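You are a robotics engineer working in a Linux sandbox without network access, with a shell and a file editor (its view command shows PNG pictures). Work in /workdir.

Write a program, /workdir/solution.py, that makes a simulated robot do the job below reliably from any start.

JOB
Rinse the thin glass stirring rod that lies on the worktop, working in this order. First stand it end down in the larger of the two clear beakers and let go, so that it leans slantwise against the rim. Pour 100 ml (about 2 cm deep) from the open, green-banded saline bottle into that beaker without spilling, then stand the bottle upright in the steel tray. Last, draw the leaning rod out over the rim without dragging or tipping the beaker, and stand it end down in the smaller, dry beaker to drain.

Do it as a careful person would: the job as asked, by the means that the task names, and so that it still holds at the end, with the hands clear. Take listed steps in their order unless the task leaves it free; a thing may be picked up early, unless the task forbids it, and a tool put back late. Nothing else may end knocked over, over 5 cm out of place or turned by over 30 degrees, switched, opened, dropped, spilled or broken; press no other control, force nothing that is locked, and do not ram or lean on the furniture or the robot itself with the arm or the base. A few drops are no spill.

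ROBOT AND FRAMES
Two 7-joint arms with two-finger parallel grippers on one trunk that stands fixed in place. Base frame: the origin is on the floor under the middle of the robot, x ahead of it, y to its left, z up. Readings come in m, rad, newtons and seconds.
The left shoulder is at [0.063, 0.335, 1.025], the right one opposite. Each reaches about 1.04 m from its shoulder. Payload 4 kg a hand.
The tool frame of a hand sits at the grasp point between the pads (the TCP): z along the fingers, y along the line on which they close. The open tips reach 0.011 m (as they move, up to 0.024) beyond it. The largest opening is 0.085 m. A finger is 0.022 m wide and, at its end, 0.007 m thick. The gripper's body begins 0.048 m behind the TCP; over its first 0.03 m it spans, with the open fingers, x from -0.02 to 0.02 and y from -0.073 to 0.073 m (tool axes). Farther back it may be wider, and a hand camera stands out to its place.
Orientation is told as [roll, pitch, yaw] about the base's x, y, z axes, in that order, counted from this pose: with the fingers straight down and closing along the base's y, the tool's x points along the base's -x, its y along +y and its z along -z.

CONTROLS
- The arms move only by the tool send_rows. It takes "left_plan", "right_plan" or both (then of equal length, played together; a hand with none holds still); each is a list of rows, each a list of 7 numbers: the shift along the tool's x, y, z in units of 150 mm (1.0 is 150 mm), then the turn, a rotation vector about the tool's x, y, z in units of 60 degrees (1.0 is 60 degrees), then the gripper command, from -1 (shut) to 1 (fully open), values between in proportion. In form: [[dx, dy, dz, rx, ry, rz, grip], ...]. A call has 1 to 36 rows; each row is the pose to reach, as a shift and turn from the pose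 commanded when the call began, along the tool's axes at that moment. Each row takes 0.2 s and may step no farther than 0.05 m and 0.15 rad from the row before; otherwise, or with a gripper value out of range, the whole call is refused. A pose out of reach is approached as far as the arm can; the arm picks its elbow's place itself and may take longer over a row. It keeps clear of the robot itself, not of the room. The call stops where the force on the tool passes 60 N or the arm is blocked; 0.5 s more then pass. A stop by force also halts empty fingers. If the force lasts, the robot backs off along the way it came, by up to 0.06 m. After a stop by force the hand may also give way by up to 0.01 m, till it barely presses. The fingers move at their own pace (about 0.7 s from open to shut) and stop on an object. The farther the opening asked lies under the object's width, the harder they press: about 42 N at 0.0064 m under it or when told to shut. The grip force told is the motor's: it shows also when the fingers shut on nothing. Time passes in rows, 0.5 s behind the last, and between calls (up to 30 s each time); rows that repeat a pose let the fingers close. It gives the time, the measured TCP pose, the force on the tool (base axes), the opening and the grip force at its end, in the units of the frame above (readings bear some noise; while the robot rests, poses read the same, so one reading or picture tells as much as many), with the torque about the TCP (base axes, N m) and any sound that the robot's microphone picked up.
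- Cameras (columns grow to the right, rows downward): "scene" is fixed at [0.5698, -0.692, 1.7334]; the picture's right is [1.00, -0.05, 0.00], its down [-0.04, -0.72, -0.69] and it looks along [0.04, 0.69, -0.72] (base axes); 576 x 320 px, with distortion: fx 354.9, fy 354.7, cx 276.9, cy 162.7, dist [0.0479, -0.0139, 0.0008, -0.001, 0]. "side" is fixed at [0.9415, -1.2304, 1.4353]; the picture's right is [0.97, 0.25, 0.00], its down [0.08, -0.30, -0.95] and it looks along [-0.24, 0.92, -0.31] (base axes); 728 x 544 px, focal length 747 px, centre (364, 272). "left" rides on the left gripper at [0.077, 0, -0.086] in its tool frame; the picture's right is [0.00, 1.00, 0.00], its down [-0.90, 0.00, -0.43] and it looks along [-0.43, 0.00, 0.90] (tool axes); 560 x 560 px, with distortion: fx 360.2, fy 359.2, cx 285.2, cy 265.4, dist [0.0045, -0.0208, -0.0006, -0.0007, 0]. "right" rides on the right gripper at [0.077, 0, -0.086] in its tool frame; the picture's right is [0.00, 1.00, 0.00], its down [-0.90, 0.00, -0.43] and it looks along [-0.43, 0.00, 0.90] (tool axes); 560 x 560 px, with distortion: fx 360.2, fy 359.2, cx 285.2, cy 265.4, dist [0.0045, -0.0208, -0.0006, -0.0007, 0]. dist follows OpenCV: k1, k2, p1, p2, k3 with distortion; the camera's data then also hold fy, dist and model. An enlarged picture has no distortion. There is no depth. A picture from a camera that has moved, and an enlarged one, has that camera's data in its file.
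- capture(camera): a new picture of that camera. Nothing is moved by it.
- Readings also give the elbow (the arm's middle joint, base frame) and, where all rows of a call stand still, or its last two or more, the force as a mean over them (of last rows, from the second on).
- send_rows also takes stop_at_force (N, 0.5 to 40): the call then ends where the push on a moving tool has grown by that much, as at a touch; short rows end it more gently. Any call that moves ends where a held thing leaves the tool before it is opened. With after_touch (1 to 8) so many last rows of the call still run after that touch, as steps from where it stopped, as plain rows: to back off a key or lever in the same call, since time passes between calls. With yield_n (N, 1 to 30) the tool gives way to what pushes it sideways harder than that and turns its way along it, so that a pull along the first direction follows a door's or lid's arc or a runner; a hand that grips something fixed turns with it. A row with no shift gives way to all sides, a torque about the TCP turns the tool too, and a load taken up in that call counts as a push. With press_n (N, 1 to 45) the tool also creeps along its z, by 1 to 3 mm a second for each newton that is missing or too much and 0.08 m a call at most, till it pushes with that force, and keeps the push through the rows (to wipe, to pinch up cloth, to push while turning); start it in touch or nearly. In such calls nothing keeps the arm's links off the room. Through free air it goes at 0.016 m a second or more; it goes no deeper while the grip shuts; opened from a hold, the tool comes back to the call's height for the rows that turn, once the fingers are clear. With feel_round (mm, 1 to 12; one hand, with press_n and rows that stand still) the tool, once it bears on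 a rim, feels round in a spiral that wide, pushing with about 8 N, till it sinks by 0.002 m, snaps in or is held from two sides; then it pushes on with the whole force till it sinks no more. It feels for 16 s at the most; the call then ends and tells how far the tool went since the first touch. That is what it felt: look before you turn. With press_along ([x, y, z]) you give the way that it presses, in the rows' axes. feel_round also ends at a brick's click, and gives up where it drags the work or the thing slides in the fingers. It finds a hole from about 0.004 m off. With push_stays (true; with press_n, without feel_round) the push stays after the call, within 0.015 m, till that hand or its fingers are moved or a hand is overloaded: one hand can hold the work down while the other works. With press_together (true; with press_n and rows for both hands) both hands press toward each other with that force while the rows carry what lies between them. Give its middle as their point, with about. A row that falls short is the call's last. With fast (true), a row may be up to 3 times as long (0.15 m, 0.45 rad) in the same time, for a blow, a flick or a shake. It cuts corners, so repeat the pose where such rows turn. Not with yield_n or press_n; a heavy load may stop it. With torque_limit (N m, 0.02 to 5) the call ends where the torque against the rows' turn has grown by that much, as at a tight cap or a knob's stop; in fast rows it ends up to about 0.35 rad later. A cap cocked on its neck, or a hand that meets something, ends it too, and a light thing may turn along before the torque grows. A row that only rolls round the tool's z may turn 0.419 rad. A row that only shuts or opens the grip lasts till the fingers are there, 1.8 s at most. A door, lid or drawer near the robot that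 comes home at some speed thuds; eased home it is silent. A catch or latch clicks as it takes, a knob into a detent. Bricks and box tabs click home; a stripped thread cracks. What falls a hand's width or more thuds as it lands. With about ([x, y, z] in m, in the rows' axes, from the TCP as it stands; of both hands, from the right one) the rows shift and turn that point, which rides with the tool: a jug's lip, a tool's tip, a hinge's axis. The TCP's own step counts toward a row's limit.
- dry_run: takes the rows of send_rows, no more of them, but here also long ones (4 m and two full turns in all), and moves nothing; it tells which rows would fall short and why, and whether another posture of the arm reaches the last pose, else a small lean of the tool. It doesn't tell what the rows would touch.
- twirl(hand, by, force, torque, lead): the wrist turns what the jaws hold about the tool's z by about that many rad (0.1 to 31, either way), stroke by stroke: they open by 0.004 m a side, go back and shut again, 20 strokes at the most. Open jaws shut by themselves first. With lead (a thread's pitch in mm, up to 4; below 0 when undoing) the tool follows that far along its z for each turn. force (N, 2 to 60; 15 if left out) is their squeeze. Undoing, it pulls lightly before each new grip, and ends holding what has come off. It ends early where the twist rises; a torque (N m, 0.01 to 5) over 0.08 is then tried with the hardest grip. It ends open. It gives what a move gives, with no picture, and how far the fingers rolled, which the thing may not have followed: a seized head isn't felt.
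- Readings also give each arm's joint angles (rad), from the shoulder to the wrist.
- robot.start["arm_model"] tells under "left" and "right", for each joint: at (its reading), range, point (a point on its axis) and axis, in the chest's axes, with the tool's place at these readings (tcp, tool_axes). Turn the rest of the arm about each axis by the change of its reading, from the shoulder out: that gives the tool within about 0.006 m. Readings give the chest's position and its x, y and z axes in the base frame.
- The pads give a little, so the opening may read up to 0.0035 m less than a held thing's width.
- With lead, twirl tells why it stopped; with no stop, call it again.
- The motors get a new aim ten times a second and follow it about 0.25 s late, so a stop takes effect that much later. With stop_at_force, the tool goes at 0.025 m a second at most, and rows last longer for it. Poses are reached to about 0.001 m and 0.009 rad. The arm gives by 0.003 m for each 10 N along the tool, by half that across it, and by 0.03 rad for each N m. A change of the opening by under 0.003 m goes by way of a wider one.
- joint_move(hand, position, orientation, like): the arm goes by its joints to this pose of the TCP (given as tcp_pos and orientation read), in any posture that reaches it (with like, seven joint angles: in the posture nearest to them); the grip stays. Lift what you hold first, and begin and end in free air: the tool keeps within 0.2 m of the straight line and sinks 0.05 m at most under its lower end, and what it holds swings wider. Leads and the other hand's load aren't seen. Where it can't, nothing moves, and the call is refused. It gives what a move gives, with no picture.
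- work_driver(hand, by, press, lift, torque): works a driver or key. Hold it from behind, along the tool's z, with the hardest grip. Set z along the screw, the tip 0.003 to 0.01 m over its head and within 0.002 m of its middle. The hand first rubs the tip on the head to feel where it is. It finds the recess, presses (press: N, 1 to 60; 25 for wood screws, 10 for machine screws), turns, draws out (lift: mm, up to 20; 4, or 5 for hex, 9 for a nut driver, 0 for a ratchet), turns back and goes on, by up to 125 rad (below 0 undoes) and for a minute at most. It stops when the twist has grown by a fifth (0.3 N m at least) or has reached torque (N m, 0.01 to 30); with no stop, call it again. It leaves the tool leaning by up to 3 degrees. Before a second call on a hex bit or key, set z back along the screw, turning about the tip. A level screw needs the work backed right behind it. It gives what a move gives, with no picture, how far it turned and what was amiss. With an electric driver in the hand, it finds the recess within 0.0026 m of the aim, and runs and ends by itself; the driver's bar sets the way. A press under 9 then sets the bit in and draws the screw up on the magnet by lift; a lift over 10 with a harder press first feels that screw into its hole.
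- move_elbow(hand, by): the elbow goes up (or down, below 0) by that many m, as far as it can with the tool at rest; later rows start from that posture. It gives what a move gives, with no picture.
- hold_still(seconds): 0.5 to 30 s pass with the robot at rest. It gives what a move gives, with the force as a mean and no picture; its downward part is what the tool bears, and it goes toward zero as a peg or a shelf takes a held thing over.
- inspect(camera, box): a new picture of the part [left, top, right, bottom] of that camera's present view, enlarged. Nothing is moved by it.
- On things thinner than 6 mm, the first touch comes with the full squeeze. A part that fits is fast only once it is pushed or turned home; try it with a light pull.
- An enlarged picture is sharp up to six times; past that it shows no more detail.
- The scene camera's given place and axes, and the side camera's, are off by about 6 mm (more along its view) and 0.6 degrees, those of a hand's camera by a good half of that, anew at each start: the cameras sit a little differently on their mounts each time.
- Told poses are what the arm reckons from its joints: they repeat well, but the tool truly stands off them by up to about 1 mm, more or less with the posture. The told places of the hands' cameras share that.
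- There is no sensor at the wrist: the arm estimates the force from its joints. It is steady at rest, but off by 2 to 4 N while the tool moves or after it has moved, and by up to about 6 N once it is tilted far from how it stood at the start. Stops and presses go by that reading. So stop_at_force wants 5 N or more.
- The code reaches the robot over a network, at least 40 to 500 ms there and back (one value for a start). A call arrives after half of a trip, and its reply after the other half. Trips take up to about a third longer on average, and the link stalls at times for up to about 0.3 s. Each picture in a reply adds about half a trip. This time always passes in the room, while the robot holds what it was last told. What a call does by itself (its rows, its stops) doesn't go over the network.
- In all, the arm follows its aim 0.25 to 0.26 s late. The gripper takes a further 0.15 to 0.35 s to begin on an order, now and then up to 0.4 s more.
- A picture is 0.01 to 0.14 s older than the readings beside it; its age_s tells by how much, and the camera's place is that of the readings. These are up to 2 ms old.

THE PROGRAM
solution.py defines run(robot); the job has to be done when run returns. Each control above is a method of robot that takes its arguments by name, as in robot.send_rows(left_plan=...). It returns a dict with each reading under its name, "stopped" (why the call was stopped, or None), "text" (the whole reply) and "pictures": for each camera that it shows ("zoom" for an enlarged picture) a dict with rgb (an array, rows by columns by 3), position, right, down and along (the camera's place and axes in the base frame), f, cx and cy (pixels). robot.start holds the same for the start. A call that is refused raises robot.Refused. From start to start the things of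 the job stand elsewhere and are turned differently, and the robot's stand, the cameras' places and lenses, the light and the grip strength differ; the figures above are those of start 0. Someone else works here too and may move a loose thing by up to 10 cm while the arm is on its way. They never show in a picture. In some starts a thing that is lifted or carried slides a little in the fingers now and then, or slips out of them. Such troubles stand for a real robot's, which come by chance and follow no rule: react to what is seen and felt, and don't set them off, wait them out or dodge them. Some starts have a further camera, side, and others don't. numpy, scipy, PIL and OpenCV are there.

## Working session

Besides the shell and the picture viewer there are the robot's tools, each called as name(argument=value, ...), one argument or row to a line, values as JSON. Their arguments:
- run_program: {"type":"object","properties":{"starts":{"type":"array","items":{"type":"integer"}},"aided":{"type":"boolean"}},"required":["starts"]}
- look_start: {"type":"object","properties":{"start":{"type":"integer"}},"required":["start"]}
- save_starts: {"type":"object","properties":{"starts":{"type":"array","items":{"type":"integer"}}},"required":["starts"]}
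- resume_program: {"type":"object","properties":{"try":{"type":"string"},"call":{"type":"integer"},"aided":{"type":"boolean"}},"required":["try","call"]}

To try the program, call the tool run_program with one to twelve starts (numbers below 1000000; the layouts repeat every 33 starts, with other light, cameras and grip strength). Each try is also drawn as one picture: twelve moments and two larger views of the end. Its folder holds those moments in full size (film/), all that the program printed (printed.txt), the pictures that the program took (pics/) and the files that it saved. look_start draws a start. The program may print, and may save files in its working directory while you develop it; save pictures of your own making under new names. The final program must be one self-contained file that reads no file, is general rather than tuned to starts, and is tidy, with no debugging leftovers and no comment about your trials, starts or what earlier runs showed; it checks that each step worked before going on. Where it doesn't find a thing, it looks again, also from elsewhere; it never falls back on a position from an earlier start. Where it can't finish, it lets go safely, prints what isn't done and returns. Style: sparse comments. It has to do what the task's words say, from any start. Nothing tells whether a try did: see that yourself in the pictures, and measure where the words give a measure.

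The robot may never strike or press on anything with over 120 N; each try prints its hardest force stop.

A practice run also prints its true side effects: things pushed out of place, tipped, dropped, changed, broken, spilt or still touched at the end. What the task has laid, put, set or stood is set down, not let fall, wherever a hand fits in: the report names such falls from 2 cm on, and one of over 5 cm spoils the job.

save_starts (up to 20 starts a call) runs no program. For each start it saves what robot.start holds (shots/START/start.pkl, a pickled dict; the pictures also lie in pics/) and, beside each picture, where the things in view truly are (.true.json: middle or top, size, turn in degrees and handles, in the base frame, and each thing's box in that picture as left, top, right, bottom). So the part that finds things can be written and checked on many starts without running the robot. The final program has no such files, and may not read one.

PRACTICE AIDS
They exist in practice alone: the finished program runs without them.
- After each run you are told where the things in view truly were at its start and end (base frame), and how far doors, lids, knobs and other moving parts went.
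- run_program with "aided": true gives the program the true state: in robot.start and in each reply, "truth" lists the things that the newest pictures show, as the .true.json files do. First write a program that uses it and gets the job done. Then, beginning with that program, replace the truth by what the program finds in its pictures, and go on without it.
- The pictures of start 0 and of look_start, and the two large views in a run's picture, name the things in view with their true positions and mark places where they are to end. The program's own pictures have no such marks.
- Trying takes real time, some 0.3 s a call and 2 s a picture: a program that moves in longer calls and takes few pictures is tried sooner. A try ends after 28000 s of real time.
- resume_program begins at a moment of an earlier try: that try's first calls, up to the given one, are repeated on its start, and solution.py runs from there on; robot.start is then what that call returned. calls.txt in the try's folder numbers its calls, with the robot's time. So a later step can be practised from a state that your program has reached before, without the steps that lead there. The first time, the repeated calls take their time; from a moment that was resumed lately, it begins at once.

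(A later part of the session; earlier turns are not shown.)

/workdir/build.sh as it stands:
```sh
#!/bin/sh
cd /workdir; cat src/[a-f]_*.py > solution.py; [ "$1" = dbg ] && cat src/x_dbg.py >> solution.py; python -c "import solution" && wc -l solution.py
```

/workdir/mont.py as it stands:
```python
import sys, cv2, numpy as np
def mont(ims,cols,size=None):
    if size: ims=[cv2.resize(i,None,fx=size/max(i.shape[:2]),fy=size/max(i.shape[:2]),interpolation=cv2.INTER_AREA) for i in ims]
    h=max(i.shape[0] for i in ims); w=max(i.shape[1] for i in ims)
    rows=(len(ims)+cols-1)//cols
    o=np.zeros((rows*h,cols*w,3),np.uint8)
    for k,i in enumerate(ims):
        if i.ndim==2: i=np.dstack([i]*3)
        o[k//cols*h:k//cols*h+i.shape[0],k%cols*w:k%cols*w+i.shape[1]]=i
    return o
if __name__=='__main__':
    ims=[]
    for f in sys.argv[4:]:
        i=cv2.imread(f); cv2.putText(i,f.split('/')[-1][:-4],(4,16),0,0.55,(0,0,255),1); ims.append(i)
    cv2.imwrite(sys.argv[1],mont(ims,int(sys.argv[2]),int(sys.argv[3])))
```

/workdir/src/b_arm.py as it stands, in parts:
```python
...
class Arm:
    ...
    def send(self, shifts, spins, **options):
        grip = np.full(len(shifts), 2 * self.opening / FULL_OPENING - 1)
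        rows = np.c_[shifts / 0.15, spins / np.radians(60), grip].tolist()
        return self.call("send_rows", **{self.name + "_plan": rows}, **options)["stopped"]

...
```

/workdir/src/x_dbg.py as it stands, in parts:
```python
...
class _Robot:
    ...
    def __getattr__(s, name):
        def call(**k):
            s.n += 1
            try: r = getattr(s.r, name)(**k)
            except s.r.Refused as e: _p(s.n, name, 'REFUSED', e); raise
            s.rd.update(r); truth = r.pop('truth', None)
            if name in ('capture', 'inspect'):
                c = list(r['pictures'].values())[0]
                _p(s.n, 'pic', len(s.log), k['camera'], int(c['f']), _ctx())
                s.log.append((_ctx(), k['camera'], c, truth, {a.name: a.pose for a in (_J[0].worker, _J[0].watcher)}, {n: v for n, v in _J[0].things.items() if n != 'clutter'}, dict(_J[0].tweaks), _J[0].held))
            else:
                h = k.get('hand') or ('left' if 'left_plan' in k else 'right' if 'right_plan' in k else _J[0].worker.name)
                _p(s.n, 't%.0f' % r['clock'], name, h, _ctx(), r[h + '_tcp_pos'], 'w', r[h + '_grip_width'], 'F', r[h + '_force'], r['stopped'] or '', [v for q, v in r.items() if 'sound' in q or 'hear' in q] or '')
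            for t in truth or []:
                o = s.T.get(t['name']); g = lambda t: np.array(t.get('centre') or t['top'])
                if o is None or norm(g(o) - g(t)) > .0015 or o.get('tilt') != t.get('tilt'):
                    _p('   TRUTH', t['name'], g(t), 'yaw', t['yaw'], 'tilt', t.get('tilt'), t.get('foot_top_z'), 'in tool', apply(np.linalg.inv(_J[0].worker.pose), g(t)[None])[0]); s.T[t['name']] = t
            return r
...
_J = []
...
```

run_program(
  starts=[66,67,68],
  aided=true,
)

```text
start 66: the program ran to its end; ended at 10 s after 1 calls; force stops 0; side effects: none; picture: runs/008_start66/film.png
truly, at the start (base frame, m): glass stirring rod middle [0.7, -0.18, 0.873], turned 180.0 degrees; waste beaker middle [0.769, 0.0, 0.927], turned -178.0 degrees; saline bottle middle [0.888, -0.064, 0.941], turned -154.0 degrees; spare steel tray top [0.9, -0.222, 0.873], turned -90.0 degrees; lab beaker middle [0.962, 0.148, 0.917], turned 2.0 degrees
truly, at the end (base frame, m): glass stirring rod middle [0.7, -0.18, 0.873], turned 180.0 degrees; waste beaker middle [0.769, 0.0, 0.927], turned -178.0 degrees; saline bottle middle [0.888, -0.064, 0.941], turned -154.0 degrees; spare steel tray top [0.9, -0.222, 0.873], turned -90.0 degrees; lab beaker middle [0.962, 0.148, 0.917], turned 2.0 degrees; water dispenser pump middle [0.837, 0.26, 1.075], slid to -0.0 (shut 0.0, open 0.024)
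truly, parts that move: water dispenser pump slides from 0 (shut) to 24 (open) mm: -0 at the start, -0 to -0 on the way, -0 at the end
Traceback (most recent call last):
  File "solution.py", line 1391, in run
    try: _run(R)
         ~~~~^^^
  File "solution.py", line 1326, in run
    step(attempt)
    ~~~~^^^^^^^^^
  File "solution.py", line 1349, in g
    t = time.process_time(); r = f(*a, **k)
                                 ~^^^^^^^^^
  File "solution.py", line 966, in survey
    arm.swing(self.station_pose(arm, station, target))
    ~~~~~~~~~^^^^^^^^^^^^^^^^^^^^^^^^^^^^^^^^^^^^^^^^^
  File "solution.py", line 330, in swing
    stopped = self.call("joint_move", hand=self.name, position=pose[:3, 3].tolist(),
              ~~~~~~~~~^^^^^^^^^^^^^^^^^^^^^^^^^^^^^^^^^^^^^^^^^^^^^^^^^^^^^^^^^^^^^
  File "solution.py", line 290, in call
    reply = getattr(self.robot, control)(**arguments)
  File "solution.py", line 1373, in call
    _p('   TRUTH', t['name'], g(t), 'yaw', t['yaw'], 'tilt', t.get('tilt'), t.get('foot_top_z'), 'in tool', apply(np.linalg.inv(_J[0].worker.pose), g(t)[None])[0]); s.T[t['name']] = t
                                           ~^^^^^^^
KeyError: 'yaw'

start 67: the program ran to its end; ended at 10 s after 1 calls; force stops 0; side effects: none; picture: runs/008_start67/film.png
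truly, at the start (base frame, m): glass stirring rod middle [0.65, -0.13, 0.873], turned 180.0 degrees; waste beaker middle [0.663, 0.051, 0.927], turned 155.0 degrees; saline bottle middle [0.73, 0.182, 0.941], turned 17.0 degrees; spare steel tray top [0.85, -0.172, 0.873], turned -90.0 degrees; lab beaker middle [0.822, 0.17, 0.917], turned 180.0 degrees
truly, at the end (base frame, m): glass stirring rod middle [0.65, -0.13, 0.873], turned 180.0 degrees; waste beaker middle [0.663, 0.051, 0.927], turned 155.0 degrees; saline bottle middle [0.73, 0.182, 0.941], turned 17.0 degrees; spare steel tray top [0.85, -0.172, 0.873], turned -90.0 degrees; lab beaker middle [0.822, 0.17, 0.917], turned 180.0 degrees; water dispenser pump middle [0.787, 0.31, 1.075], slid to -0.0 (shut 0.0, open 0.024)
truly, parts that move: water dispenser pump slides from 0 (shut) to 24 (open) mm: -0 at the start, -0 to -0 on the way, -0 at the end
Traceback (most recent call last):
  File "solution.py", line 1391, in run
    try: _run(R)
         ~~~~^^^
  File "solution.py", line 1326, in run
    step(attempt)
    ~~~~^^^^^^^^^
  File "solution.py", line 1349, in g
    t = time.process_time(); r = f(*a, **k)
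                                 ~^^^^^^^^^
  File "solution.py", line 966, in survey
    arm.swing(self.station_pose(arm, station, target))
    ~~~~~~~~~^^^^^^^^^^^^^^^^^^^^^^^^^^^^^^^^^^^^^^^^^
  File "solution.py", line 330, in swing
    stopped = self.call("joint_move", hand=self.name, position=pose[:3, 3].tolist(),
              ~~~~~~~~~^^^^^^^^^^^^^^^^^^^^^^^^^^^^^^^^^^^^^^^^^^^^^^^^^^^^^^^^^^^^^
  File "solution.py", line 290, in call
    reply = getattr(self.robot, control)(**arguments)
  File "solution.py", line 1373, in call
    _p('   TRUTH', t['name'], g(t), 'yaw', t['yaw'], 'tilt', t.get('tilt'), t.get('foot_top_z'), 'in tool', apply(np.linalg.inv(_J[0].worker.pose), g(t)[None])[0]); s.T[t['name']] = t
                                           ~^^^^^^^
KeyError: 'yaw'

start 68: the program ran to its end; ended at 16 s after 3 calls; force stops 0; side effects: none; picture: runs/008_start68/film.png
truly, at the start (base frame, m): glass stirring rod middle [0.7, -0.13, 0.873], turned 180.0 degrees; waste beaker middle [0.735, 0.123, 0.927], turned -68.0 degrees; saline bottle middle [0.666, 0.248, 0.941], turned 153.0 degrees; spare steel tray top [0.837, -0.318, 0.873], turned 98.0 degrees; lab beaker middle [0.856, 0.19, 0.917], turned -13.0 degrees
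truly, at the end (base frame, m): glass stirring rod middle [0.7, -0.13, 0.873], turned 180.0 degrees; waste beaker middle [0.735, 0.123, 0.927], turned -68.0 degrees; saline bottle middle [0.666, 0.248, 0.941], turned 153.0 degrees; spare steel tray top [0.837, -0.318, 0.873], turned 98.0 degrees; lab beaker middle [0.856, 0.19, 0.917], turned -13.0 degrees; water dispenser pump middle [0.837, 0.31, 1.075], slid to -0.0 (shut 0.0, open 0.024); water dispenser bottle middle [0.85, 0.31, 0.958], turned 180.0 degrees
truly, parts that move: water dispenser pump slides from 0 (shut) to 24 (open) mm: -0 at the start, -0 to -0 on the way, -0 at the end
Traceback (most recent call last):
  File "solution.py", line 1391, in run
    try: _run(R)
         ~~~~^^^
  File "solution.py", line 1326, in run
    step(attempt)
    ~~~~^^^^^^^^^
  File "solution.py", line 1349, in g
    t = time.process_time(); r = f(*a, **k)
                                 ~^^^^^^^^^
  File "solution.py", line 966, in survey
    arm.swing(self.station_pose(arm, station, target))
    ~~~~~~~~~^^^^^^^^^^^^^^^^^^^^^^^^^^^^^^^^^^^^^^^^^
  File "solution.py", line 330, in swing
    stopped = self.call("joint_move", hand=self.name, position=pose[:3, 3].tolist(),
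              ~~~~~~~~~^^^^^^^^^^^^^^^^^^^^^^^^^^^^^^^^^^^^^^^^^^^^^^^^^^^^^^^^^^^^^
  File "solution.py", line 290, in call
    reply = getattr(self.robot, control)(**arguments)
  File "solution.py", line 1373, in call
    _p('   TRUTH', t['name'], g(t), 'yaw', t['yaw'], 'tilt', t.get('tilt'), t.get('foot_top_z'), 'in tool', apply(np.linalg.inv(_J[0].worker.pose), g(t)[None])[0]); s.T[t['name']] = t
                                           ~^^^^^^^
KeyError: 'yaw'
```

```bash
cd /workdir && sed -i "s/t\['yaw'\], 'tilt'/t.get('yaw'), 'tilt'/" src/x_dbg.py && ./build.sh dbg
```

```text
1393 solution.py
```

run_program(
  starts=[66,67,68,69],
  aided=true,
)

```text
start 66: the program ran to its end; ended at 188 s after 106 calls; force stops 0; side effects: saline is still touched; picture: runs/009_start66/film.png
truly, at the start (base frame, m): glass stirring rod middle [0.7, -0.18, 0.873], turned 180.0 degrees; waste beaker middle [0.769, 0.0, 0.927], turned -178.0 degrees; saline bottle middle [0.888, -0.064, 0.941], turned -154.0 degrees; spare steel tray top [0.9, -0.222, 0.873], turned -90.0 degrees; lab beaker middle [0.962, 0.148, 0.917], turned 2.0 degrees
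truly, at the end (base frame, m): glass stirring rod middle [0.768, -0.019, 0.96], turned -40.0 degrees; waste beaker middle [0.769, 0.0, 0.927], turned -178.0 degrees; saline bottle middle [0.714, 0.095, 1.086], turned 147.0 degrees; spare steel tray top [0.9, -0.222, 0.873], turned -90.0 degrees; lab beaker middle [0.962, 0.148, 0.917], turned 2.0 degrees; water dispenser pump middle [0.837, 0.26, 1.075], slid to -0.0 (shut 0.0, open 0.024); water dispenser bottle middle [0.85, 0.26, 0.958], turned 180.0 degrees; bottle cap middle [0.97, 0.08, 0.878], turned -180.0 degrees; measuring cylinder middle [1.07, 0.15, 0.995], turned -180.0 degrees; funnel middle [1.05, -0.05, 0.932], turned 180.0 degrees; spare steel tray middle [0.9, -0.222, 0.879], turned -90.0 degrees
truly, parts that move: water dispenser pump slides from 0 (shut) to 24 (open) mm: -0 at the start, -0 to -0 on the way, -0 at the end; right checking bench door turns from 0 (shut) to 108 (open) degrees: 0 at the start, 0 to 0 on the way, 0 at the end
Could not pour the saline: the large beaker was not seen
Could not pour the saline: the large beaker was not seen
Could not pour the saline: the large beaker was not seen
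Could not pour the saline: the large beaker was not seen
Not done: pour the saline; stand the bottle in the tray; stand the rod in the small beaker

start 67: the program ran to its end; ended at 387 s after 168 calls; force stops 0; side effects: none; picture: runs/009_start67/film.png
truly, at the start (base frame, m): glass stirring rod middle [0.65, -0.13, 0.873], turned 180.0 degrees; waste beaker middle [0.663, 0.051, 0.927], turned 155.0 degrees; saline bottle middle [0.73, 0.182, 0.941], turned 17.0 degrees; spare steel tray top [0.85, -0.172, 0.873], turned -90.0 degrees; lab beaker middle [0.822, 0.17, 0.917], turned 180.0 degrees
truly, at the end (base frame, m): glass stirring rod middle [0.833, 0.148, 0.959], turned -12.0 degrees; waste beaker middle [0.663, 0.051, 0.927], turned 154.0 degrees; saline bottle middle [0.854, -0.173, 0.945], turned 16.0 degrees; spare steel tray top [0.85, -0.172, 0.873], turned -90.0 degrees; lab beaker middle [0.822, 0.17, 0.917], turned 180.0 degrees; water dispenser pump middle [0.787, 0.31, 1.075], slid to -0.0 (shut 0.0, open 0.024); water dispenser bottle middle [0.8, 0.31, 0.958], turned 180.0 degrees; bottle cap middle [0.92, 0.13, 0.878], turned 180.0 degrees; measuring cylinder middle [1.02, 0.2, 0.995], turned 180.0 degrees; funnel middle [1.0, 0.0, 0.932], turned 180.0 degrees; spare steel tray middle [0.85, -0.172, 0.879], turned -90.0 degrees
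truly, parts that move: water dispenser pump slides from 0 (shut) to 24 (open) mm: -0 at the start, -0 to -0 on the way, -0 at the end; right checking bench door turns from 0 (shut) to 108 (open) degrees: 0 at the start, 0 to 0 on the way, 0 at the end
Poured so far: 51 ml
Poured so far: 102 ml
Done

start 68: the program ran to its end; ended at 348 s after 194 calls; force stops 0; side effects: none; picture: runs/009_start68/film.png
truly, at the start (base frame, m): glass stirring rod middle [0.7, -0.13, 0.873], turned 180.0 degrees; waste beaker middle [0.735, 0.123, 0.927], turned -68.0 degrees; saline bottle middle [0.666, 0.248, 0.941], turned 153.0 degrees; spare steel tray top [0.837, -0.318, 0.873], turned 98.0 degrees; lab beaker middle [0.856, 0.19, 0.917], turned -13.0 degrees
truly, at the end (base frame, m): glass stirring rod middle [0.847, 0.168, 0.96], turned -42.0 degrees; waste beaker middle [0.735, 0.123, 0.927], turned -68.0 degrees; saline bottle middle [0.837, -0.316, 0.945], turned 165.0 degrees; spare steel tray top [0.837, -0.318, 0.873], turned 98.0 degrees; lab beaker middle [0.856, 0.19, 0.917], turned -13.0 degrees; water dispenser pump middle [0.837, 0.31, 1.075], slid to -0.0 (shut 0.0, open 0.024); water dispenser bottle middle [0.85, 0.31, 0.958], turned 180.0 degrees; bottle cap middle [0.97, 0.13, 0.878], turned 180.0 degrees; measuring cylinder middle [1.07, 0.2, 0.995], turned 180.0 degrees; funnel middle [1.05, 0.0, 0.932], turned 180.0 degrees
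truly, parts that move: water dispenser pump slides from 0 (shut) to 24 (open) mm: -0 at the start, -0 to -0 on the way, -0 at the end; right checking bench door turns from 0 (shut) to 108 (open) degrees: 0 at the start, 0 to 0 on the way, 0 at the end; dial turns from 0 (shut) to 355 (open) degrees: 0 at the start, 0 to 0 on the way, 0 at the end
Could not pour the saline: the right arm stopped: stopped in row 7 (right hand): the held thing left the tool; the commanded pose is now the measured one
Poured so far: 66 ml
Poured so far: 99 ml
Done

start 69: the program ran to its end; ended at 342 s after 218 calls; force stops 0; side effects: none; picture: runs/009_start69/film.png
truly, at the start (base frame, m): glass stirring rod middle [0.65, -0.18, 0.873], turned 180.0 degrees; waste beaker middle [0.851, -0.028, 0.927], turned 106.0 degrees; saline bottle middle [0.691, 0.153, 0.941], turned -169.0 degrees; spare steel tray top [0.79, -0.189, 0.873], turned -7.0 degrees; lab beaker middle [0.927, 0.159, 0.917], turned 2.0 degrees
truly, at the end (base frame, m): glass stirring rod middle [0.91, 0.173, 0.96], turned 60.0 degrees; waste beaker middle [0.851, -0.03, 0.927], turned 106.0 degrees; saline bottle middle [0.789, -0.187, 0.945], turned -167.0 degrees; spare steel tray top [0.79, -0.189, 0.873], turned -7.0 degrees; lab beaker middle [0.928, 0.158, 0.917], turned 2.0 degrees; water dispenser pump middle [0.787, 0.26, 1.075], slid to -0.0 (shut 0.0, open 0.024); water dispenser bottle middle [0.8, 0.26, 0.958], turned 180.0 degrees; measuring cylinder middle [1.02, 0.15, 0.995], turned 180.0 degrees; bottle cap middle [0.92, 0.08, 0.878], turned 180.0 degrees; funnel middle [1.0, -0.05, 0.932], turned 180.0 degrees
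truly, parts that move: water dispenser pump slides from 0 (shut) to 24 (open) mm: -0 at the start, -0 to -0 on the way, -0 at the end; right checking bench door turns from 0 (shut) to 108 (open) degrees: 0 at the start, 0 to 0 on the way, 0 at the end
Poured so far: 48 ml
Poured so far: 103 ml
Could not stand the rod in the small beaker: the small beaker does not stay in place
Done
```

```bash
cd /workdir; grep -v -e ' sight ' -e ' pic ' runs/009_start68/trace.txt | grep -v -e survey | cut -c1-210 | sed 's/send_rows //; s/TRUTH //' | head -150
```

```text
   glass stirring rod [ 0.7   -0.13   0.873] yaw 180.0 tilt 90 [0.87, 0.876] in tool [-0.339 -0.021  0.323]
   waste beaker [0.735 0.123 0.927] yaw -68.0 tilt 0 [0.87, 0.985] in tool [-0.374  0.232  0.269]
   saline bottle [0.666 0.248 0.941] yaw 153.0 tilt 0 [0.87, 1.013] in tool [-0.305  0.357  0.255]
   spare steel tray [ 0.837 -0.318  0.873] yaw 98.0 tilt None None in tool [-0.476 -0.209  0.323]
   lab beaker [0.856 0.19  0.917] yaw -13.0 tilt 0 [0.87, 0.965] in tool [-0.495  0.299  0.279]
   water dispenser pump [0.837 0.31  1.075] yaw None tilt None None in tool [-0.476  0.419  0.121]
   water dispenser bottle [0.85  0.31  0.958] yaw 180.0 tilt 0 [0.87, 1.046] in tool [-0.489  0.419  0.238]
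   batch card [ 0.67 -0.33  0.87] yaw -92.0 tilt 0 [0.87, 0.87] in tool [-0.273  0.245  0.365]
   spare steel tray [ 0.837 -0.318  0.879] yaw 98.0 tilt 0 [0.87, 0.888] in tool [-0.148  0.279  0.472]
   spare steel tray [ 0.837 -0.318  0.873] yaw 98.0 tilt None None in tool [-0.108  0.254  0.324]
   spare steel tray [ 0.837 -0.318  0.879] yaw 98.0 tilt 0 [0.87, 0.888] in tool [-0.103  0.252  0.321]
   spare steel tray [ 0.837 -0.318  0.873] yaw 98.0 tilt None None in tool [-0.108  0.254  0.324]
      record MOVED tray [ 0.836 -0.317  0.869] 0.0s
      fit_rod [0.621 0.339 0.49  0.327 0.255 0.626 0.53  0.599] mid [ 0.7   -0.131  0.873] dir [ 0.     1.    -0.002] 1.0s
      lean_costs [0.  1.2 0.1 0.2 0.2 0.2 1.2 0.8 1.2 0.  0.2 0.2] 2.2s
      record MOVED large [0.736 0.117 0.869] 0.0s
      fit_rod [0.632 0.447 0.428] mid [ 0.7   -0.131  0.873] dir [ 0.004  1.    -0.004] 0.4s
19 t69 joint_move left lean_rod [0.4625, 0.4093, 1.3923] w 0.0851 F [-0.1, 0.9, -0.5]  
      fetch_rod right 6.2 z [ 0.  0. -1.] 1.6s
20 t78 joint_move right lean_rod.approach [0.5437, -0.2351, 1.1785] w 0.0851 F [0.7, -1.5, -0.6]  
   spare steel tray [ 0.837 -0.318  0.879] yaw 98.0 tilt 0 [0.87, 0.888] in tool [-0.149  0.283  0.423]
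21 t80 right lean_rod.approach [0.5438, -0.235, 1.1789] w 0.0239 F [-0.7, -0.7, -0.7]  
   spare steel tray [ 0.837 -0.318  0.873] yaw 98.0 tilt None None in tool [ 0.082 -0.295  0.304]
   spare steel tray [ 0.837 -0.318  0.879] yaw 98.0 tilt 0 [0.87, 0.888] in tool [ 0.082 -0.295  0.298]
   spare steel tray [ 0.837 -0.318  0.873] yaw 98.0 tilt None None in tool [ 0.081 -0.29   0.309]
   spare steel tray [ 0.837 -0.318  0.879] yaw 98.0 tilt 0 [0.87, 0.888] in tool [ 0.081 -0.29   0.303]
   spare steel tray [ 0.837 -0.318  0.873] yaw 98.0 tilt None None in tool [ 0.081 -0.29   0.309]
   spare steel tray [ 0.837 -0.318  0.879] yaw 98.0 tilt 0 [0.87, 0.888] in tool [ 0.081 -0.29   0.303]
   spare steel tray [ 0.837 -0.318  0.873] yaw 98.0 tilt None None in tool [ 0.081 -0.29   0.309]
   spare steel tray [ 0.837 -0.318  0.879] yaw 98.0 tilt 0 [0.87, 0.888] in tool [ 0.081 -0.29   0.303]
      record MOVED large [0.735 0.111 0.869] 0.0s
      record MOVED small [0.854 0.177 0.869] 0.0s
      fit_rod [0.576 0.43  0.418] mid [ 0.7   -0.132  0.874] dir [ 0.002  1.    -0.009] 0.4s
25 t84 joint_move left lean_rod.approach [0.4625, 0.4093, 1.3923] w 0.0851 F [-0.3, 2.4, -2.3]  
   spare steel tray [ 0.837 -0.318  0.873] yaw 98.0 tilt None None in tool [ 0.081 -0.29   0.309]
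   spare steel tray [ 0.837 -0.318  0.879] yaw 98.0 tilt 0 [0.87, 0.888] in tool [ 0.081 -0.29   0.303]
26 t87 right lean_rod.approach [0.6994, -0.2019, 0.9414] w 0.0239 F [-1.6, -1.6, 2.0]  
   spare steel tray [ 0.837 -0.318  0.873] yaw 98.0 tilt None None in tool [ 0.081 -0.291  0.309]
   spare steel tray [ 0.837 -0.318  0.879] yaw 98.0 tilt 0 [0.87, 0.888] in tool [ 0.081 -0.291  0.303]
   ink pad [ 1.01  -0.33   0.878] yaw -90.0 tilt 0 [0.87, 0.886] in tool [ 0.093 -0.464  0.305]
   rubber stamp [ 1.07  -0.17   0.909] yaw 180.0 tilt 0 [0.87, 0.948] in tool [-0.068 -0.524  0.274]
   funnel [1.05  0.    0.932] yaw 180.0 tilt 0 [0.87, 0.995] in tool [-0.237 -0.503  0.251]
   bottle cap [0.97  0.13  0.878] yaw 180.0 tilt 0 [0.87, 0.886] in tool [-0.367 -0.422  0.304]
   spare steel tray [ 0.837 -0.318  0.873] yaw 98.0 tilt None None in tool [ 0.116 -0.138  0.067]
   spare steel tray [ 0.837 -0.318  0.879] yaw 98.0 tilt 0 [0.87, 0.888] in tool [ 0.116 -0.138  0.061]
   spare steel tray [ 0.837 -0.318  0.873] yaw 98.0 tilt None None in tool [ 0.116 -0.138  0.067]
   spare steel tray [ 0.837 -0.318  0.879] yaw 98.0 tilt 0 [0.87, 0.888] in tool [ 0.116 -0.138  0.061]
   spare steel tray [ 0.837 -0.318  0.873] yaw 98.0 tilt None None in tool [ 0.116 -0.138  0.067]
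   spare steel tray [ 0.837 -0.318  0.879] yaw 98.0 tilt 0 [0.87, 0.888] in tool [ 0.116 -0.138  0.061]
      fit_rod [0.464 0.45  0.442] mid [ 0.7   -0.131  0.873] dir [ 0.004  1.    -0.007] 0.4s
30 t91 joint_move left lean_rod.approach [0.4625, 0.4093, 1.3923] w 0.0851 F [-1.1, 1.2, -1.4]  
   spare steel tray [ 0.837 -0.318  0.873] yaw 98.0 tilt None None in tool [ 0.116 -0.138  0.067]
   spare steel tray [ 0.837 -0.318  0.879] yaw 98.0 tilt 0 [0.87, 0.888] in tool [ 0.116 -0.138  0.061]
31 t92 right lean_rod [0.6998, -0.2035, 0.8993] w 0.0239 F [-0.8, -2.1, 2.8]  
   spare steel tray [ 0.837 -0.318  0.873] yaw 98.0 tilt None None in tool [ 0.116 -0.139  0.068]
   spare steel tray [ 0.837 -0.318  0.879] yaw 98.0 tilt 0 [0.87, 0.888] in tool [ 0.116 -0.139  0.062]
   right checking bench door [ 0.607 -0.224  0.49 ] yaw None tilt None None in tool [0.024 0.09  0.452]
32 t95 right lean_rod [0.7003, -0.2036, 0.8939] w 0.0239 F [-2.1, 0.1, 2.6] stopped in row 9 (right hand): the force on the tool changed by as much as was asked; the commanded pose now lies on the row
   spare steel tray [ 0.837 -0.318  0.873] yaw 98.0 tilt None None in tool [ 0.114 -0.138  0.027]
   spare steel tray [ 0.837 -0.318  0.879] yaw 98.0 tilt 0 [0.87, 0.888] in tool [ 0.114 -0.138  0.021]
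33 t96 right lean_rod [0.7003, -0.2035, 0.895] w 0.0239 F [-2.2, -0.7, 1.9]  
   spare steel tray [ 0.837 -0.318  0.873] yaw 98.0 tilt None None in tool [ 0.114 -0.137  0.021]
   spare steel tray [ 0.837 -0.318  0.879] yaw 98.0 tilt 0 [0.87, 0.888] in tool [ 0.114 -0.137  0.015]
34 t97 right lean_rod [0.7003, -0.2034, 0.8951] w 0.0059 F [-2.3, -0.4, 2.2]  
   spare steel tray [ 0.837 -0.318  0.873] yaw 98.0 tilt None None in tool [ 0.114 -0.137  0.022]
   spare steel tray [ 0.837 -0.318  0.879] yaw 98.0 tilt 0 [0.87, 0.888] in tool [ 0.114 -0.137  0.016]
35 t99 right lean_rod.take_up [0.7001, -0.2037, 0.9446] w 0.0059 F [-0.7, -1.6, 1.1]  
   glass stirring rod [ 0.7   -0.13   0.922] yaw -179.0 tilt 90 [0.919, 0.926] in tool [-0.073  0.001 -0.027]
   spare steel tray [ 0.837 -0.318  0.873] yaw 98.0 tilt None None in tool [ 0.114 -0.137  0.023]
   spare steel tray [ 0.837 -0.318  0.879] yaw 98.0 tilt 0 [0.87, 0.888] in tool [ 0.114 -0.137  0.017]
   spare steel tray [ 0.837 -0.318  0.873] yaw 98.0 tilt None None in tool [ 0.114 -0.137  0.072]
   spare steel tray [ 0.837 -0.318  0.879] yaw 98.0 tilt 0 [0.87, 0.888] in tool [ 0.114 -0.137  0.066]
   spare steel tray [ 0.837 -0.318  0.873] yaw 98.0 tilt None None in tool [ 0.114 -0.137  0.072]
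   spare steel tray [ 0.837 -0.318  0.879] yaw 98.0 tilt 0 [0.87, 0.888] in tool [ 0.114 -0.137  0.066]
   spare steel tray [ 0.837 -0.318  0.873] yaw 98.0 tilt None None in tool [ 0.114 -0.137  0.072]
   spare steel tray [ 0.837 -0.318  0.879] yaw 98.0 tilt 0 [0.87, 0.888] in tool [ 0.114 -0.137  0.066]
      record MOVED large [0.738 0.121 0.869] 0.0s
      record MOVED small [0.86  0.19  0.869] 0.0s
39 t102 joint_move left lean_rod.carry_to [0.4625, 0.4093, 1.3923] w 0.0851 F [0.0, 1.5, -1.6]  
   spare steel tray [ 0.837 -0.318  0.873] yaw 98.0 tilt None None in tool [ 0.114 -0.137  0.072]
   spare steel tray [ 0.837 -0.318  0.879] yaw 98.0 tilt 0 [0.87, 0.888] in tool [ 0.114 -0.137  0.066]
      carry 4.2 270 z [ 0.866 -0.427 -0.26 ] 1.0s
40 t108 right lean_rod.carry_to [0.7177, 0.0407, 1.1662] w 0.0059 F [-3.0, -2.2, -1.8]  
   glass stirring rod [0.739 0.069 1.098] yaw -35.0 tilt 31 [1.01, 1.186] in tool [-0.272 -0.038 -0.155]
   spare steel tray [ 0.837 -0.318  0.873] yaw 98.0 tilt None None in tool [ 0.114 -0.137  0.072]
   measuring cylinder [1.07  0.2   0.995] yaw 180.0 tilt 0 [0.87, 1.12] in tool [-0.404 -0.369 -0.052]
      fit_rod [0.488 0.475 0.021] mid [0.742 0.066 1.096] dir [-0.003 -0.527  0.85 ] 0.8s
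      fit_held_rod [-0.173  0.     0.023  0.027  0.     0.024] -> (array([-0.173,  0.001,  0.028,  0.027,  0.001,  0.028]), array([-0.073,  0.001,  0.028])) 0.8s
44 t110 joint_move left lean_rod.carry_to.check_load [0.4625, 0.4092, 1.3923] w 0.0851 F [1.2, 0.9, -2.0]  
48 t113 joint_move left lean_rod.carry_to [0.4625, 0.4092, 1.3923] w 0.0851 F [1.2, 1.4, -1.6]  
      carry 0.8 270 z [ 0.868 -0.424 -0.259] 0.8s
49 t115 right lean_rod.carry_to [0.714, 0.0423, 1.1673] w 0.0059 F [-0.8, -3.7, -2.4]  
   glass stirring rod [0.735 0.071 1.099] yaw -35.0 tilt 31 [1.011, 1.187] in tool [-0.074 -0.     0.019]
50 t118 right lean_rod [0.7136, 0.0755, 1.0315] w 0.0059 F [-2.2, -3.8, -1.1]  
   glass stirring rod [0.735 0.104 0.962] yaw -36.0 tilt 31 [0.874, 1.05] in tool [-0.207  0.038  0.045]
   spare steel tray [ 0.837 -0.318  0.879] yaw 98.0 tilt 0 [0.87, 0.888] in tool [-0.056  0.336  0.335]
51 t120 right lean_rod.let_go [0.7137, 0.0753, 1.0313] w 0.0301 F [-1.5, -4.3, -0.8]  
   glass stirring rod [0.735 0.102 0.96 ] yaw -37.0 tilt 32 [0.873, 1.047] in tool [-0.075  0.003  0.026]
   spare steel tray [ 0.837 -0.318  0.873] yaw 98.0 tilt None None in tool [0.071 0.301 0.315]
   spare steel tray [ 0.837 -0.318  0.879] yaw 98.0 tilt 0 [0.87, 0.888] in tool [0.076 0.299 0.314]
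52 t122 right lean_rod.let_go [0.6582, 0.1031, 1.0487] w 0.0301 F [-1.8, -3.3, -3.6]  
   spare steel tray [ 0.837 -0.318  0.873] yaw 98.0 tilt None None in tool [0.068 0.302 0.315]
      record MOVED tray [ 0.835 -0.29   0.869] 0.0s
      fit_rod [ 0.558  0.626 -0.02 ] mid [0.738 0.102 0.956] dir [-0.026 -0.535  0.845] 0.3s
56 t124 joint_move left lean_rod [0.4625, 0.4093, 1.3923] w 0.0851 F [1.1, 0.6, -2.0]  
57 t126 right lean_rod [0.6469, 0.0829, 1.1785] w 0.0301 F [-2.1, -3.5, -2.8]  
      fit_rod [ 0.311  0.588 -0.005] mid [0.737 0.103 0.955] dir [-0.026 -0.536  0.844] 0.5s
61 t130 joint_move left pour [0.4625, 0.4093, 1.3923] w 0.0851 F [2.3, -0.9, -0.5]  
      fetch_bottle right 9.5 z [ 0.951  0.    -0.309] 10.8s
62 t152 joint_move right pour.approach [0.5947, 0.246, 1.1788] w 0.0301 F [-2.1, -1.8, -3.8]  
63 t154 right pour.approach [0.5948, 0.2467, 1.1778] w 0.0851 F [-0.7, -2.0, -1.7]  
      fit_rod [ 0.448  0.509 -0.014] mid [0.737 0.102 0.956] dir [-0.024 -0.544  0.839] 0.3s
67 t157 joint_move left pour.approach [0.4625, 0.409, 1.3924] w 0.0851 F [0.5, 0.9, -1.7]  
68 t159 right pour.approach [0.5949, 0.2475, 0.9643] w 0.0851 F [-1.1, -2.6, -2.2]  
      fit_rod [ 0.364  0.607 -0.015] mid [0.738 0.102 0.956] dir [-0.028 -0.539  0.842] 0.5s
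72 t162 joint_move left pour.approach [0.4625, 0.409, 1.3924] w 0.0851 F [0.3, 0.9, -1.1]  
73 t164 right pour [0.6668, 0.2476, 0.9405] w 0.0851 F [-1.5, -1.2, -1.3]  
74 t166 right pour [0.667, 0.2475, 0.9407] w 0.0592 F [-1.1, -1.5, -1.7]  
75 t168 right pour.take_up [0.666, 0.2477, 0.9701] w 0.0592 F [-0.1, -1.7, -5.5]  
   saline bottle [0.665 0.248 0.971] yaw 153.0 tilt 0 [0.899, 1.042] in tool [ 0.028 -0.001 -0.011]
      fit_held_bottle mid [ 0.001  0.001 -0.002] diff [-0.002 -0.001  0.002  0.    -0.     0.   ] 0.3s
      fit_rod [ 0.244  0.592 -0.023] mid [0.737 0.102 0.955] dir [-0.03  -0.539  0.841] 0.4s
80 t171 joint_move left pour.carry_to [0.4625, 0.409, 1.3924] w 0.0851 F [0.4, 1.9, -1.8]  
      carry 5.0 (-60, 0) z [ 0.772  0.31  -0.555] 0.1s
81 t174 right pour.carry_to [0.6852, 0.2161, 1.0848] w 0.0481 F [-0.9, -0.4, -1.1] stopped in row 7 (right hand): the held thing left the tool; the commanded pose is now the measured one 
   saline bottle [0.667 0.23  0.941] yaw 160.0 tilt 0 [0.87, 1.013] in tool [-0.028  0.018  0.01 ]
PRINT Could not pour the saline: the right arm stopped: stopped in row 7 (right hand): the held thing left the tool; the commanded pose is now the measured one
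82 t175 hold_still right recover [0.685, 0.2162, 1.0846] w 0.0481 F [-0.6, -0.4, -0.9]  
83 t177 right recover [0.6851, 0.2162, 1.0847] w 0.0832 F [-1.2, -0.5, -0.5]  
84 t179 right recover [0.6284, 0.2162, 1.1791] w 0.0832 F [-0.7, -0.9, -2.0]  
      record MOVED large [0.737 0.118 0.869] 0.0s
      record MOVED bottle [0.667 0.229 0.869] 0.0s
      fit_rod [ 0.415  0.414 -0.001] mid [0.739 0.099 0.956] dir [-0.017 -0.548  0.836] 0.4s
88 t182 joint_move left pour [0.4625, 0.409, 1.3924] w 0.0851 F [-0.4, 1.6, -1.8]  
      fetch_bottle right 9.4 z [ 0.951  0.    -0.309] 7.1s
89 t190 joint_move right pour.approach [0.5964, 0.2288, 1.1787] w 0.0832 F [-1.8, -1.2, -1.4]  
90 t191 right pour.approach [0.5943, 0.23, 1.1781] w 0.0832 F [-1.7, -0.8, -0.9]  
      fit_rod [ 0.491  0.525 -0.009] mid [0.739 0.099 0.955] dir [-0.022 -0.542  0.84 ] 0.5s
94 t194 joint_move left pour.approach [0.4625, 0.409, 1.3924] w 0.0851 F [0.6, 0.7, -2.0]  
95 t197 right pour.approach [0.5952, 0.2298, 0.9631] w 0.0832 F [-1.3, -1.7, -0.8]  
      fit_rod [ 0.398  0.578 -0.018] mid [0.739 0.1   0.956] dir [-0.028 -0.538  0.842] 0.3s
99 t199 joint_move left pour.approach [0.4625, 0.409, 1.3924] w 0.0851 F [0.1, 2.6, -1.3]  
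100 t202 right pour [0.6672, 0.2297, 0.9403] w 0.0832 F [-1.8, -2.3, -3.0]  
101 t203 right pour [0.6671, 0.2298, 0.9408] w 0.0583 F [-1.3, -1.7, -2.5]  
102 t205 right pour.take_up [0.6668, 0.229, 0.97] w 0.0583 F [-1.1, -1.8, -3.9]  
   saline bottle [0.667 0.229 0.971] yaw 160.0 tilt 0 [0.899, 1.042] in tool [ 0.029  0.001 -0.009]
      fit_held_bottle mid [ 0.001  0.    -0.001] diff [-0.001  0.     0.002  0.    -0.     0.   ] 0.2s
      fit_rod [ 0.228  0.526 -0.007] mid [0.739 0.099 0.955] dir [-0.022 -0.534  0.845] 0.5s
107 t208 joint_move left pour.carry_to [0.4625, 0.409, 1.3924] w 0.0851 F [-0.1, 1.7, -3.5]  
      carry 4.9 (-60, 0) z [ 0.772  0.31  -0.555] 0.2s
```

View /workdir/runs/009_start66/film.png

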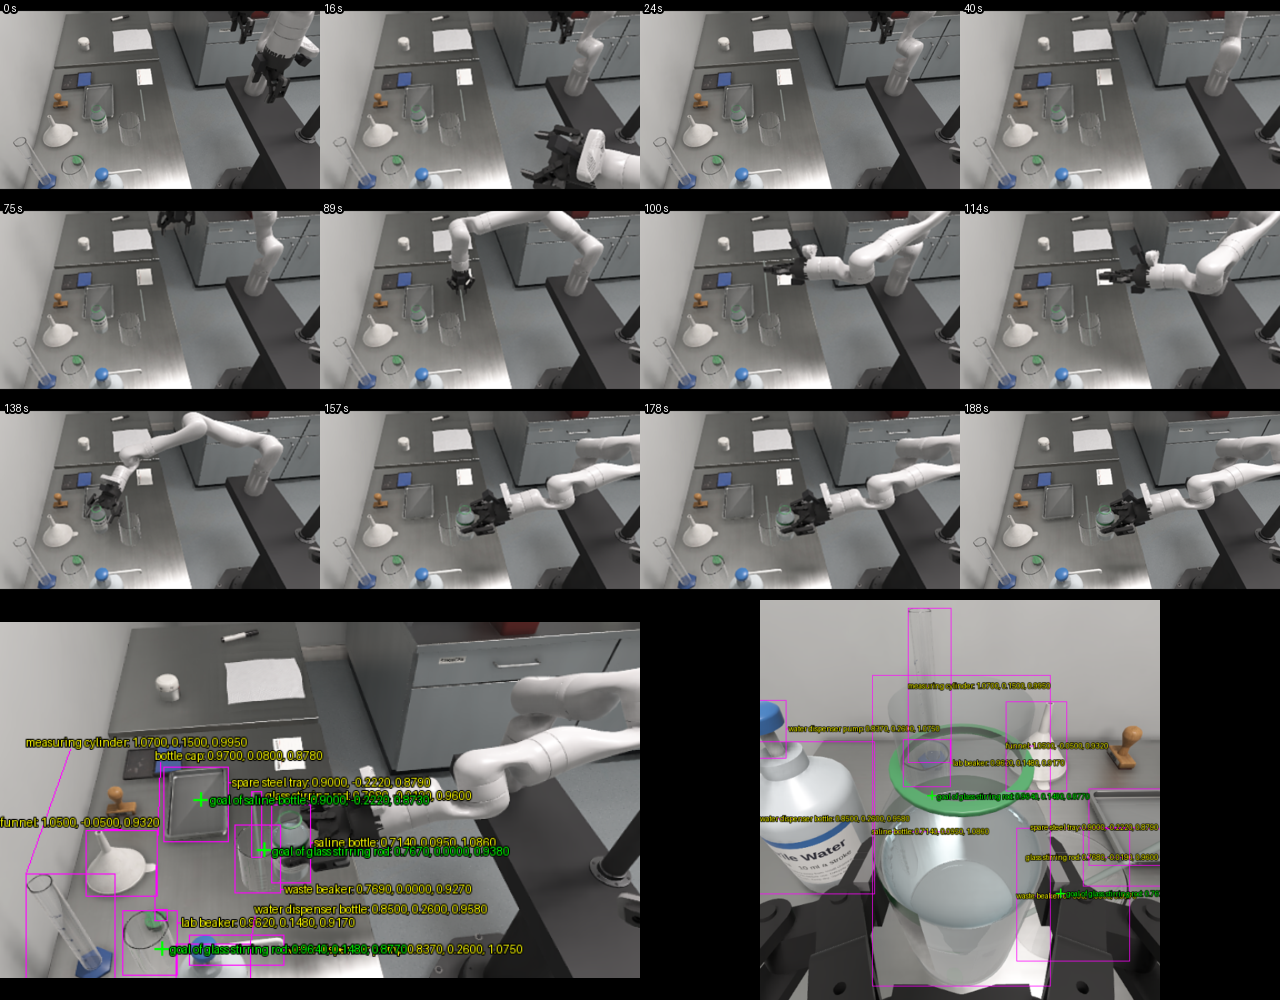

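```bash
cd /workdir && python - <<'EOF'
s=open('src/x_dbg.py').read()
s=s.replace("            for t in truth or []:\n","            _J[0].worker.readings.update(r)\n            for t in [t for t in truth or [] if 'centre' in t and 'door' not in t['name']]:\n                if t['name'] not in s.T and not any(w in t['name'] for w in ('rod','beaker','saline','tray')): s.T[t['name']] = t\n")
open('src/x_dbg.py','w').write(s)
EOF
grep -e 'sight large' -e 'sight small' -e MOVED -e ' survey {' runs/009_start68/trace.txt | head -24 | cut -c1-200; echo;  grep -v TRUTH runs/009_start66/trace.txt | tail -16 | cut -c1-200
cat > show.py <<'EOF'
import sys,pickle,cv2,re
from mont import mont
log=pickle.load(open(sys.argv[1]+'/log.pkl','rb')); ims=[]
for k in eval(sys.argv[2]):
    tag,cam,c=log[k][:3]
    i=c['rgb'][:,:,::-1].copy(); cv2.putText(i,f'{k} {cam} {tag}',(4,20),0,.6,(0,0,255),2); ims.append(i)
cv2.imwrite('v/'+(sys.argv[5] if len(sys.argv)>5 else 'a')+'.png',mont(ims,int(sys.argv[3]),int(sys.argv[4])))
EOF
python show.py runs/009_start68 'range(8,14)' 3 450 a; python show.py runs/009_start66 'range(-3,0)' 3 500 b
```

```text
      sight large 0.52 [0.85 0.79 0.77 0.77 0.34 0.85 0.42 0.46] (array([0.736, 0.121, 0.868]), 0.0) 1.4s
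      sight small 0.52 [0.96 0.8  0.74 0.81 0.3  0.89 0.54 0.61] (array([0.857, 0.189, 0.868]), 0.0) 1.3s
      record MOVED tray [ 0.836 -0.317  0.869] 0.0s
      survey {'large': array([0.738, 0.121, 0.869]), 'small': array([0.86 , 0.19 , 0.869]), 'bottle': array([0.667, 0.248, 0.869]), 'tray': array([ 0.836, -0.317,  0.869]), 'rod': array([ 0.7  , -0.23
      sight large 0.002 [0.47 0.   0.55] (array([0.735, 0.112, 0.869]), 0.0) 0.1s
      sight large 0.13 [0.15 0.   0.58] (array([0.735, 0.111, 0.869]), 0.0) 0.1s
      record MOVED large [0.736 0.117 0.869] 0.0s
      sight small 0.002 [0.65 0.   0.2 ] (array([0.86 , 0.191, 0.869]), 0.0) 0.1s
      sight small 0.13 [0.19 0.   0.66] (array([0.854, 0.177, 0.869]), 0.0) 0.1s
      sight large 0.002 [0.07 0.   0.58] (array([0.735, 0.111, 0.869]), 0.0) 0.1s
      sight large 0.13 [0.08 0.   0.59] (array([0.735, 0.111, 0.869]), 0.0) 0.1s
      record MOVED large [0.735 0.111 0.869] 0.0s
      sight small 0.002 [0.05 0.   0.2 ] (array([0.854, 0.181, 0.869]), 0.0) 0.1s
      sight small 0.13 [0.05 0.   0.65] (array([0.854, 0.177, 0.869]), 0.0) 0.1s
      record MOVED small [0.854 0.177 0.869] 0.0s
      sight large 0.002 [0.   0.   0.57] (array([0.735, 0.111, 0.869]), 0.0) 0.1s
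      sight large 0.13 [0.   0.   0.56] (array([0.735, 0.111, 0.869]), 0.0) 0.1s
      sight small 0.002 [0.   0.   0.66] (array([0.854, 0.177, 0.869]), 0.0) 0.1s
      sight small 0.13 [0.   0.   0.66] (array([0.854, 0.177, 0.869]), 0.0) 0.1s
      sight large 0.002 [0.   0.19 0.67] (array([0.735, 0.111, 0.869]), 0.0) 0.1s
      sight large 0.13 [0.   0.84 0.34] (array([0.738, 0.121, 0.869]), 0.0) 0.1s
      record MOVED large [0.738 0.121 0.869] 0.0s
      sight small 0.002 [0.   0.18 0.68] (array([0.854, 0.177, 0.869]), 0.0) 0.1s
      sight small 0.13 [0.   0.83 0.11] (array([0.86 , 0.19 , 0.869]), 0.0) 0.1s

      fit_rod [0.237 0.176 0.51 ] mid [ 0.768 -0.018  0.953] dir [ 0.013 -0.536  0.844] 0.5s
102 t184 joint_move left pour.carry_to [0.5925, 0.2937, 1.2267] w 0.085 F [0.3, 2.8, 3.0]  
103 pic 64 right 360 pour.carry_to
104 pic 65 left 730 pour.carry_to
105 pic 66 scene 838 pour.carry_to
      sight large 0.002 [0.22 0.13 0.26] (array([0.767, 0.001, 0.868]), 0.0) 0.0s
      sight large 0.13 [0.23 0.13 0.22] (array([ 0.716, -0.007,  0.868]), 0.0) 0.1s
      sight small 0.002 [0.5  0.17 0.71] (array([0.964, 0.148, 0.868]), 0.0) 0.0s
      sight small 0.13 [0.5  0.17 0.7 ] (array([0.964, 0.148, 0.868]), 0.0) 0.1s
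      sight tray 0.002 [0.3  0.39 0.57] (array([ 0.9  , -0.219,  0.868]), 89.0) 0.1s
      sight tray 0.13 [0.45 0.52 0.35] (array([ 0.859, -0.159,  0.868]), 4.0) 0.2s
      record MOVED tray [ 0.86  -0.161  0.868] 0.0s
      fit_rod [0.227 0.208 0.503] mid [ 0.768 -0.019  0.955] dir [ 0.004 -0.532  0.847] 0.3s
106 t188 joint_move left pour.carry_to [0.4616, 0.4089, 1.3923] w 0.085 F [-0.2, 2.0, 1.4]  
PRINT Could not pour the saline: the large beaker was not seen
PRINT Not done: pour the saline; stand the bottle in the tray; stand the rod in the small beaker
```

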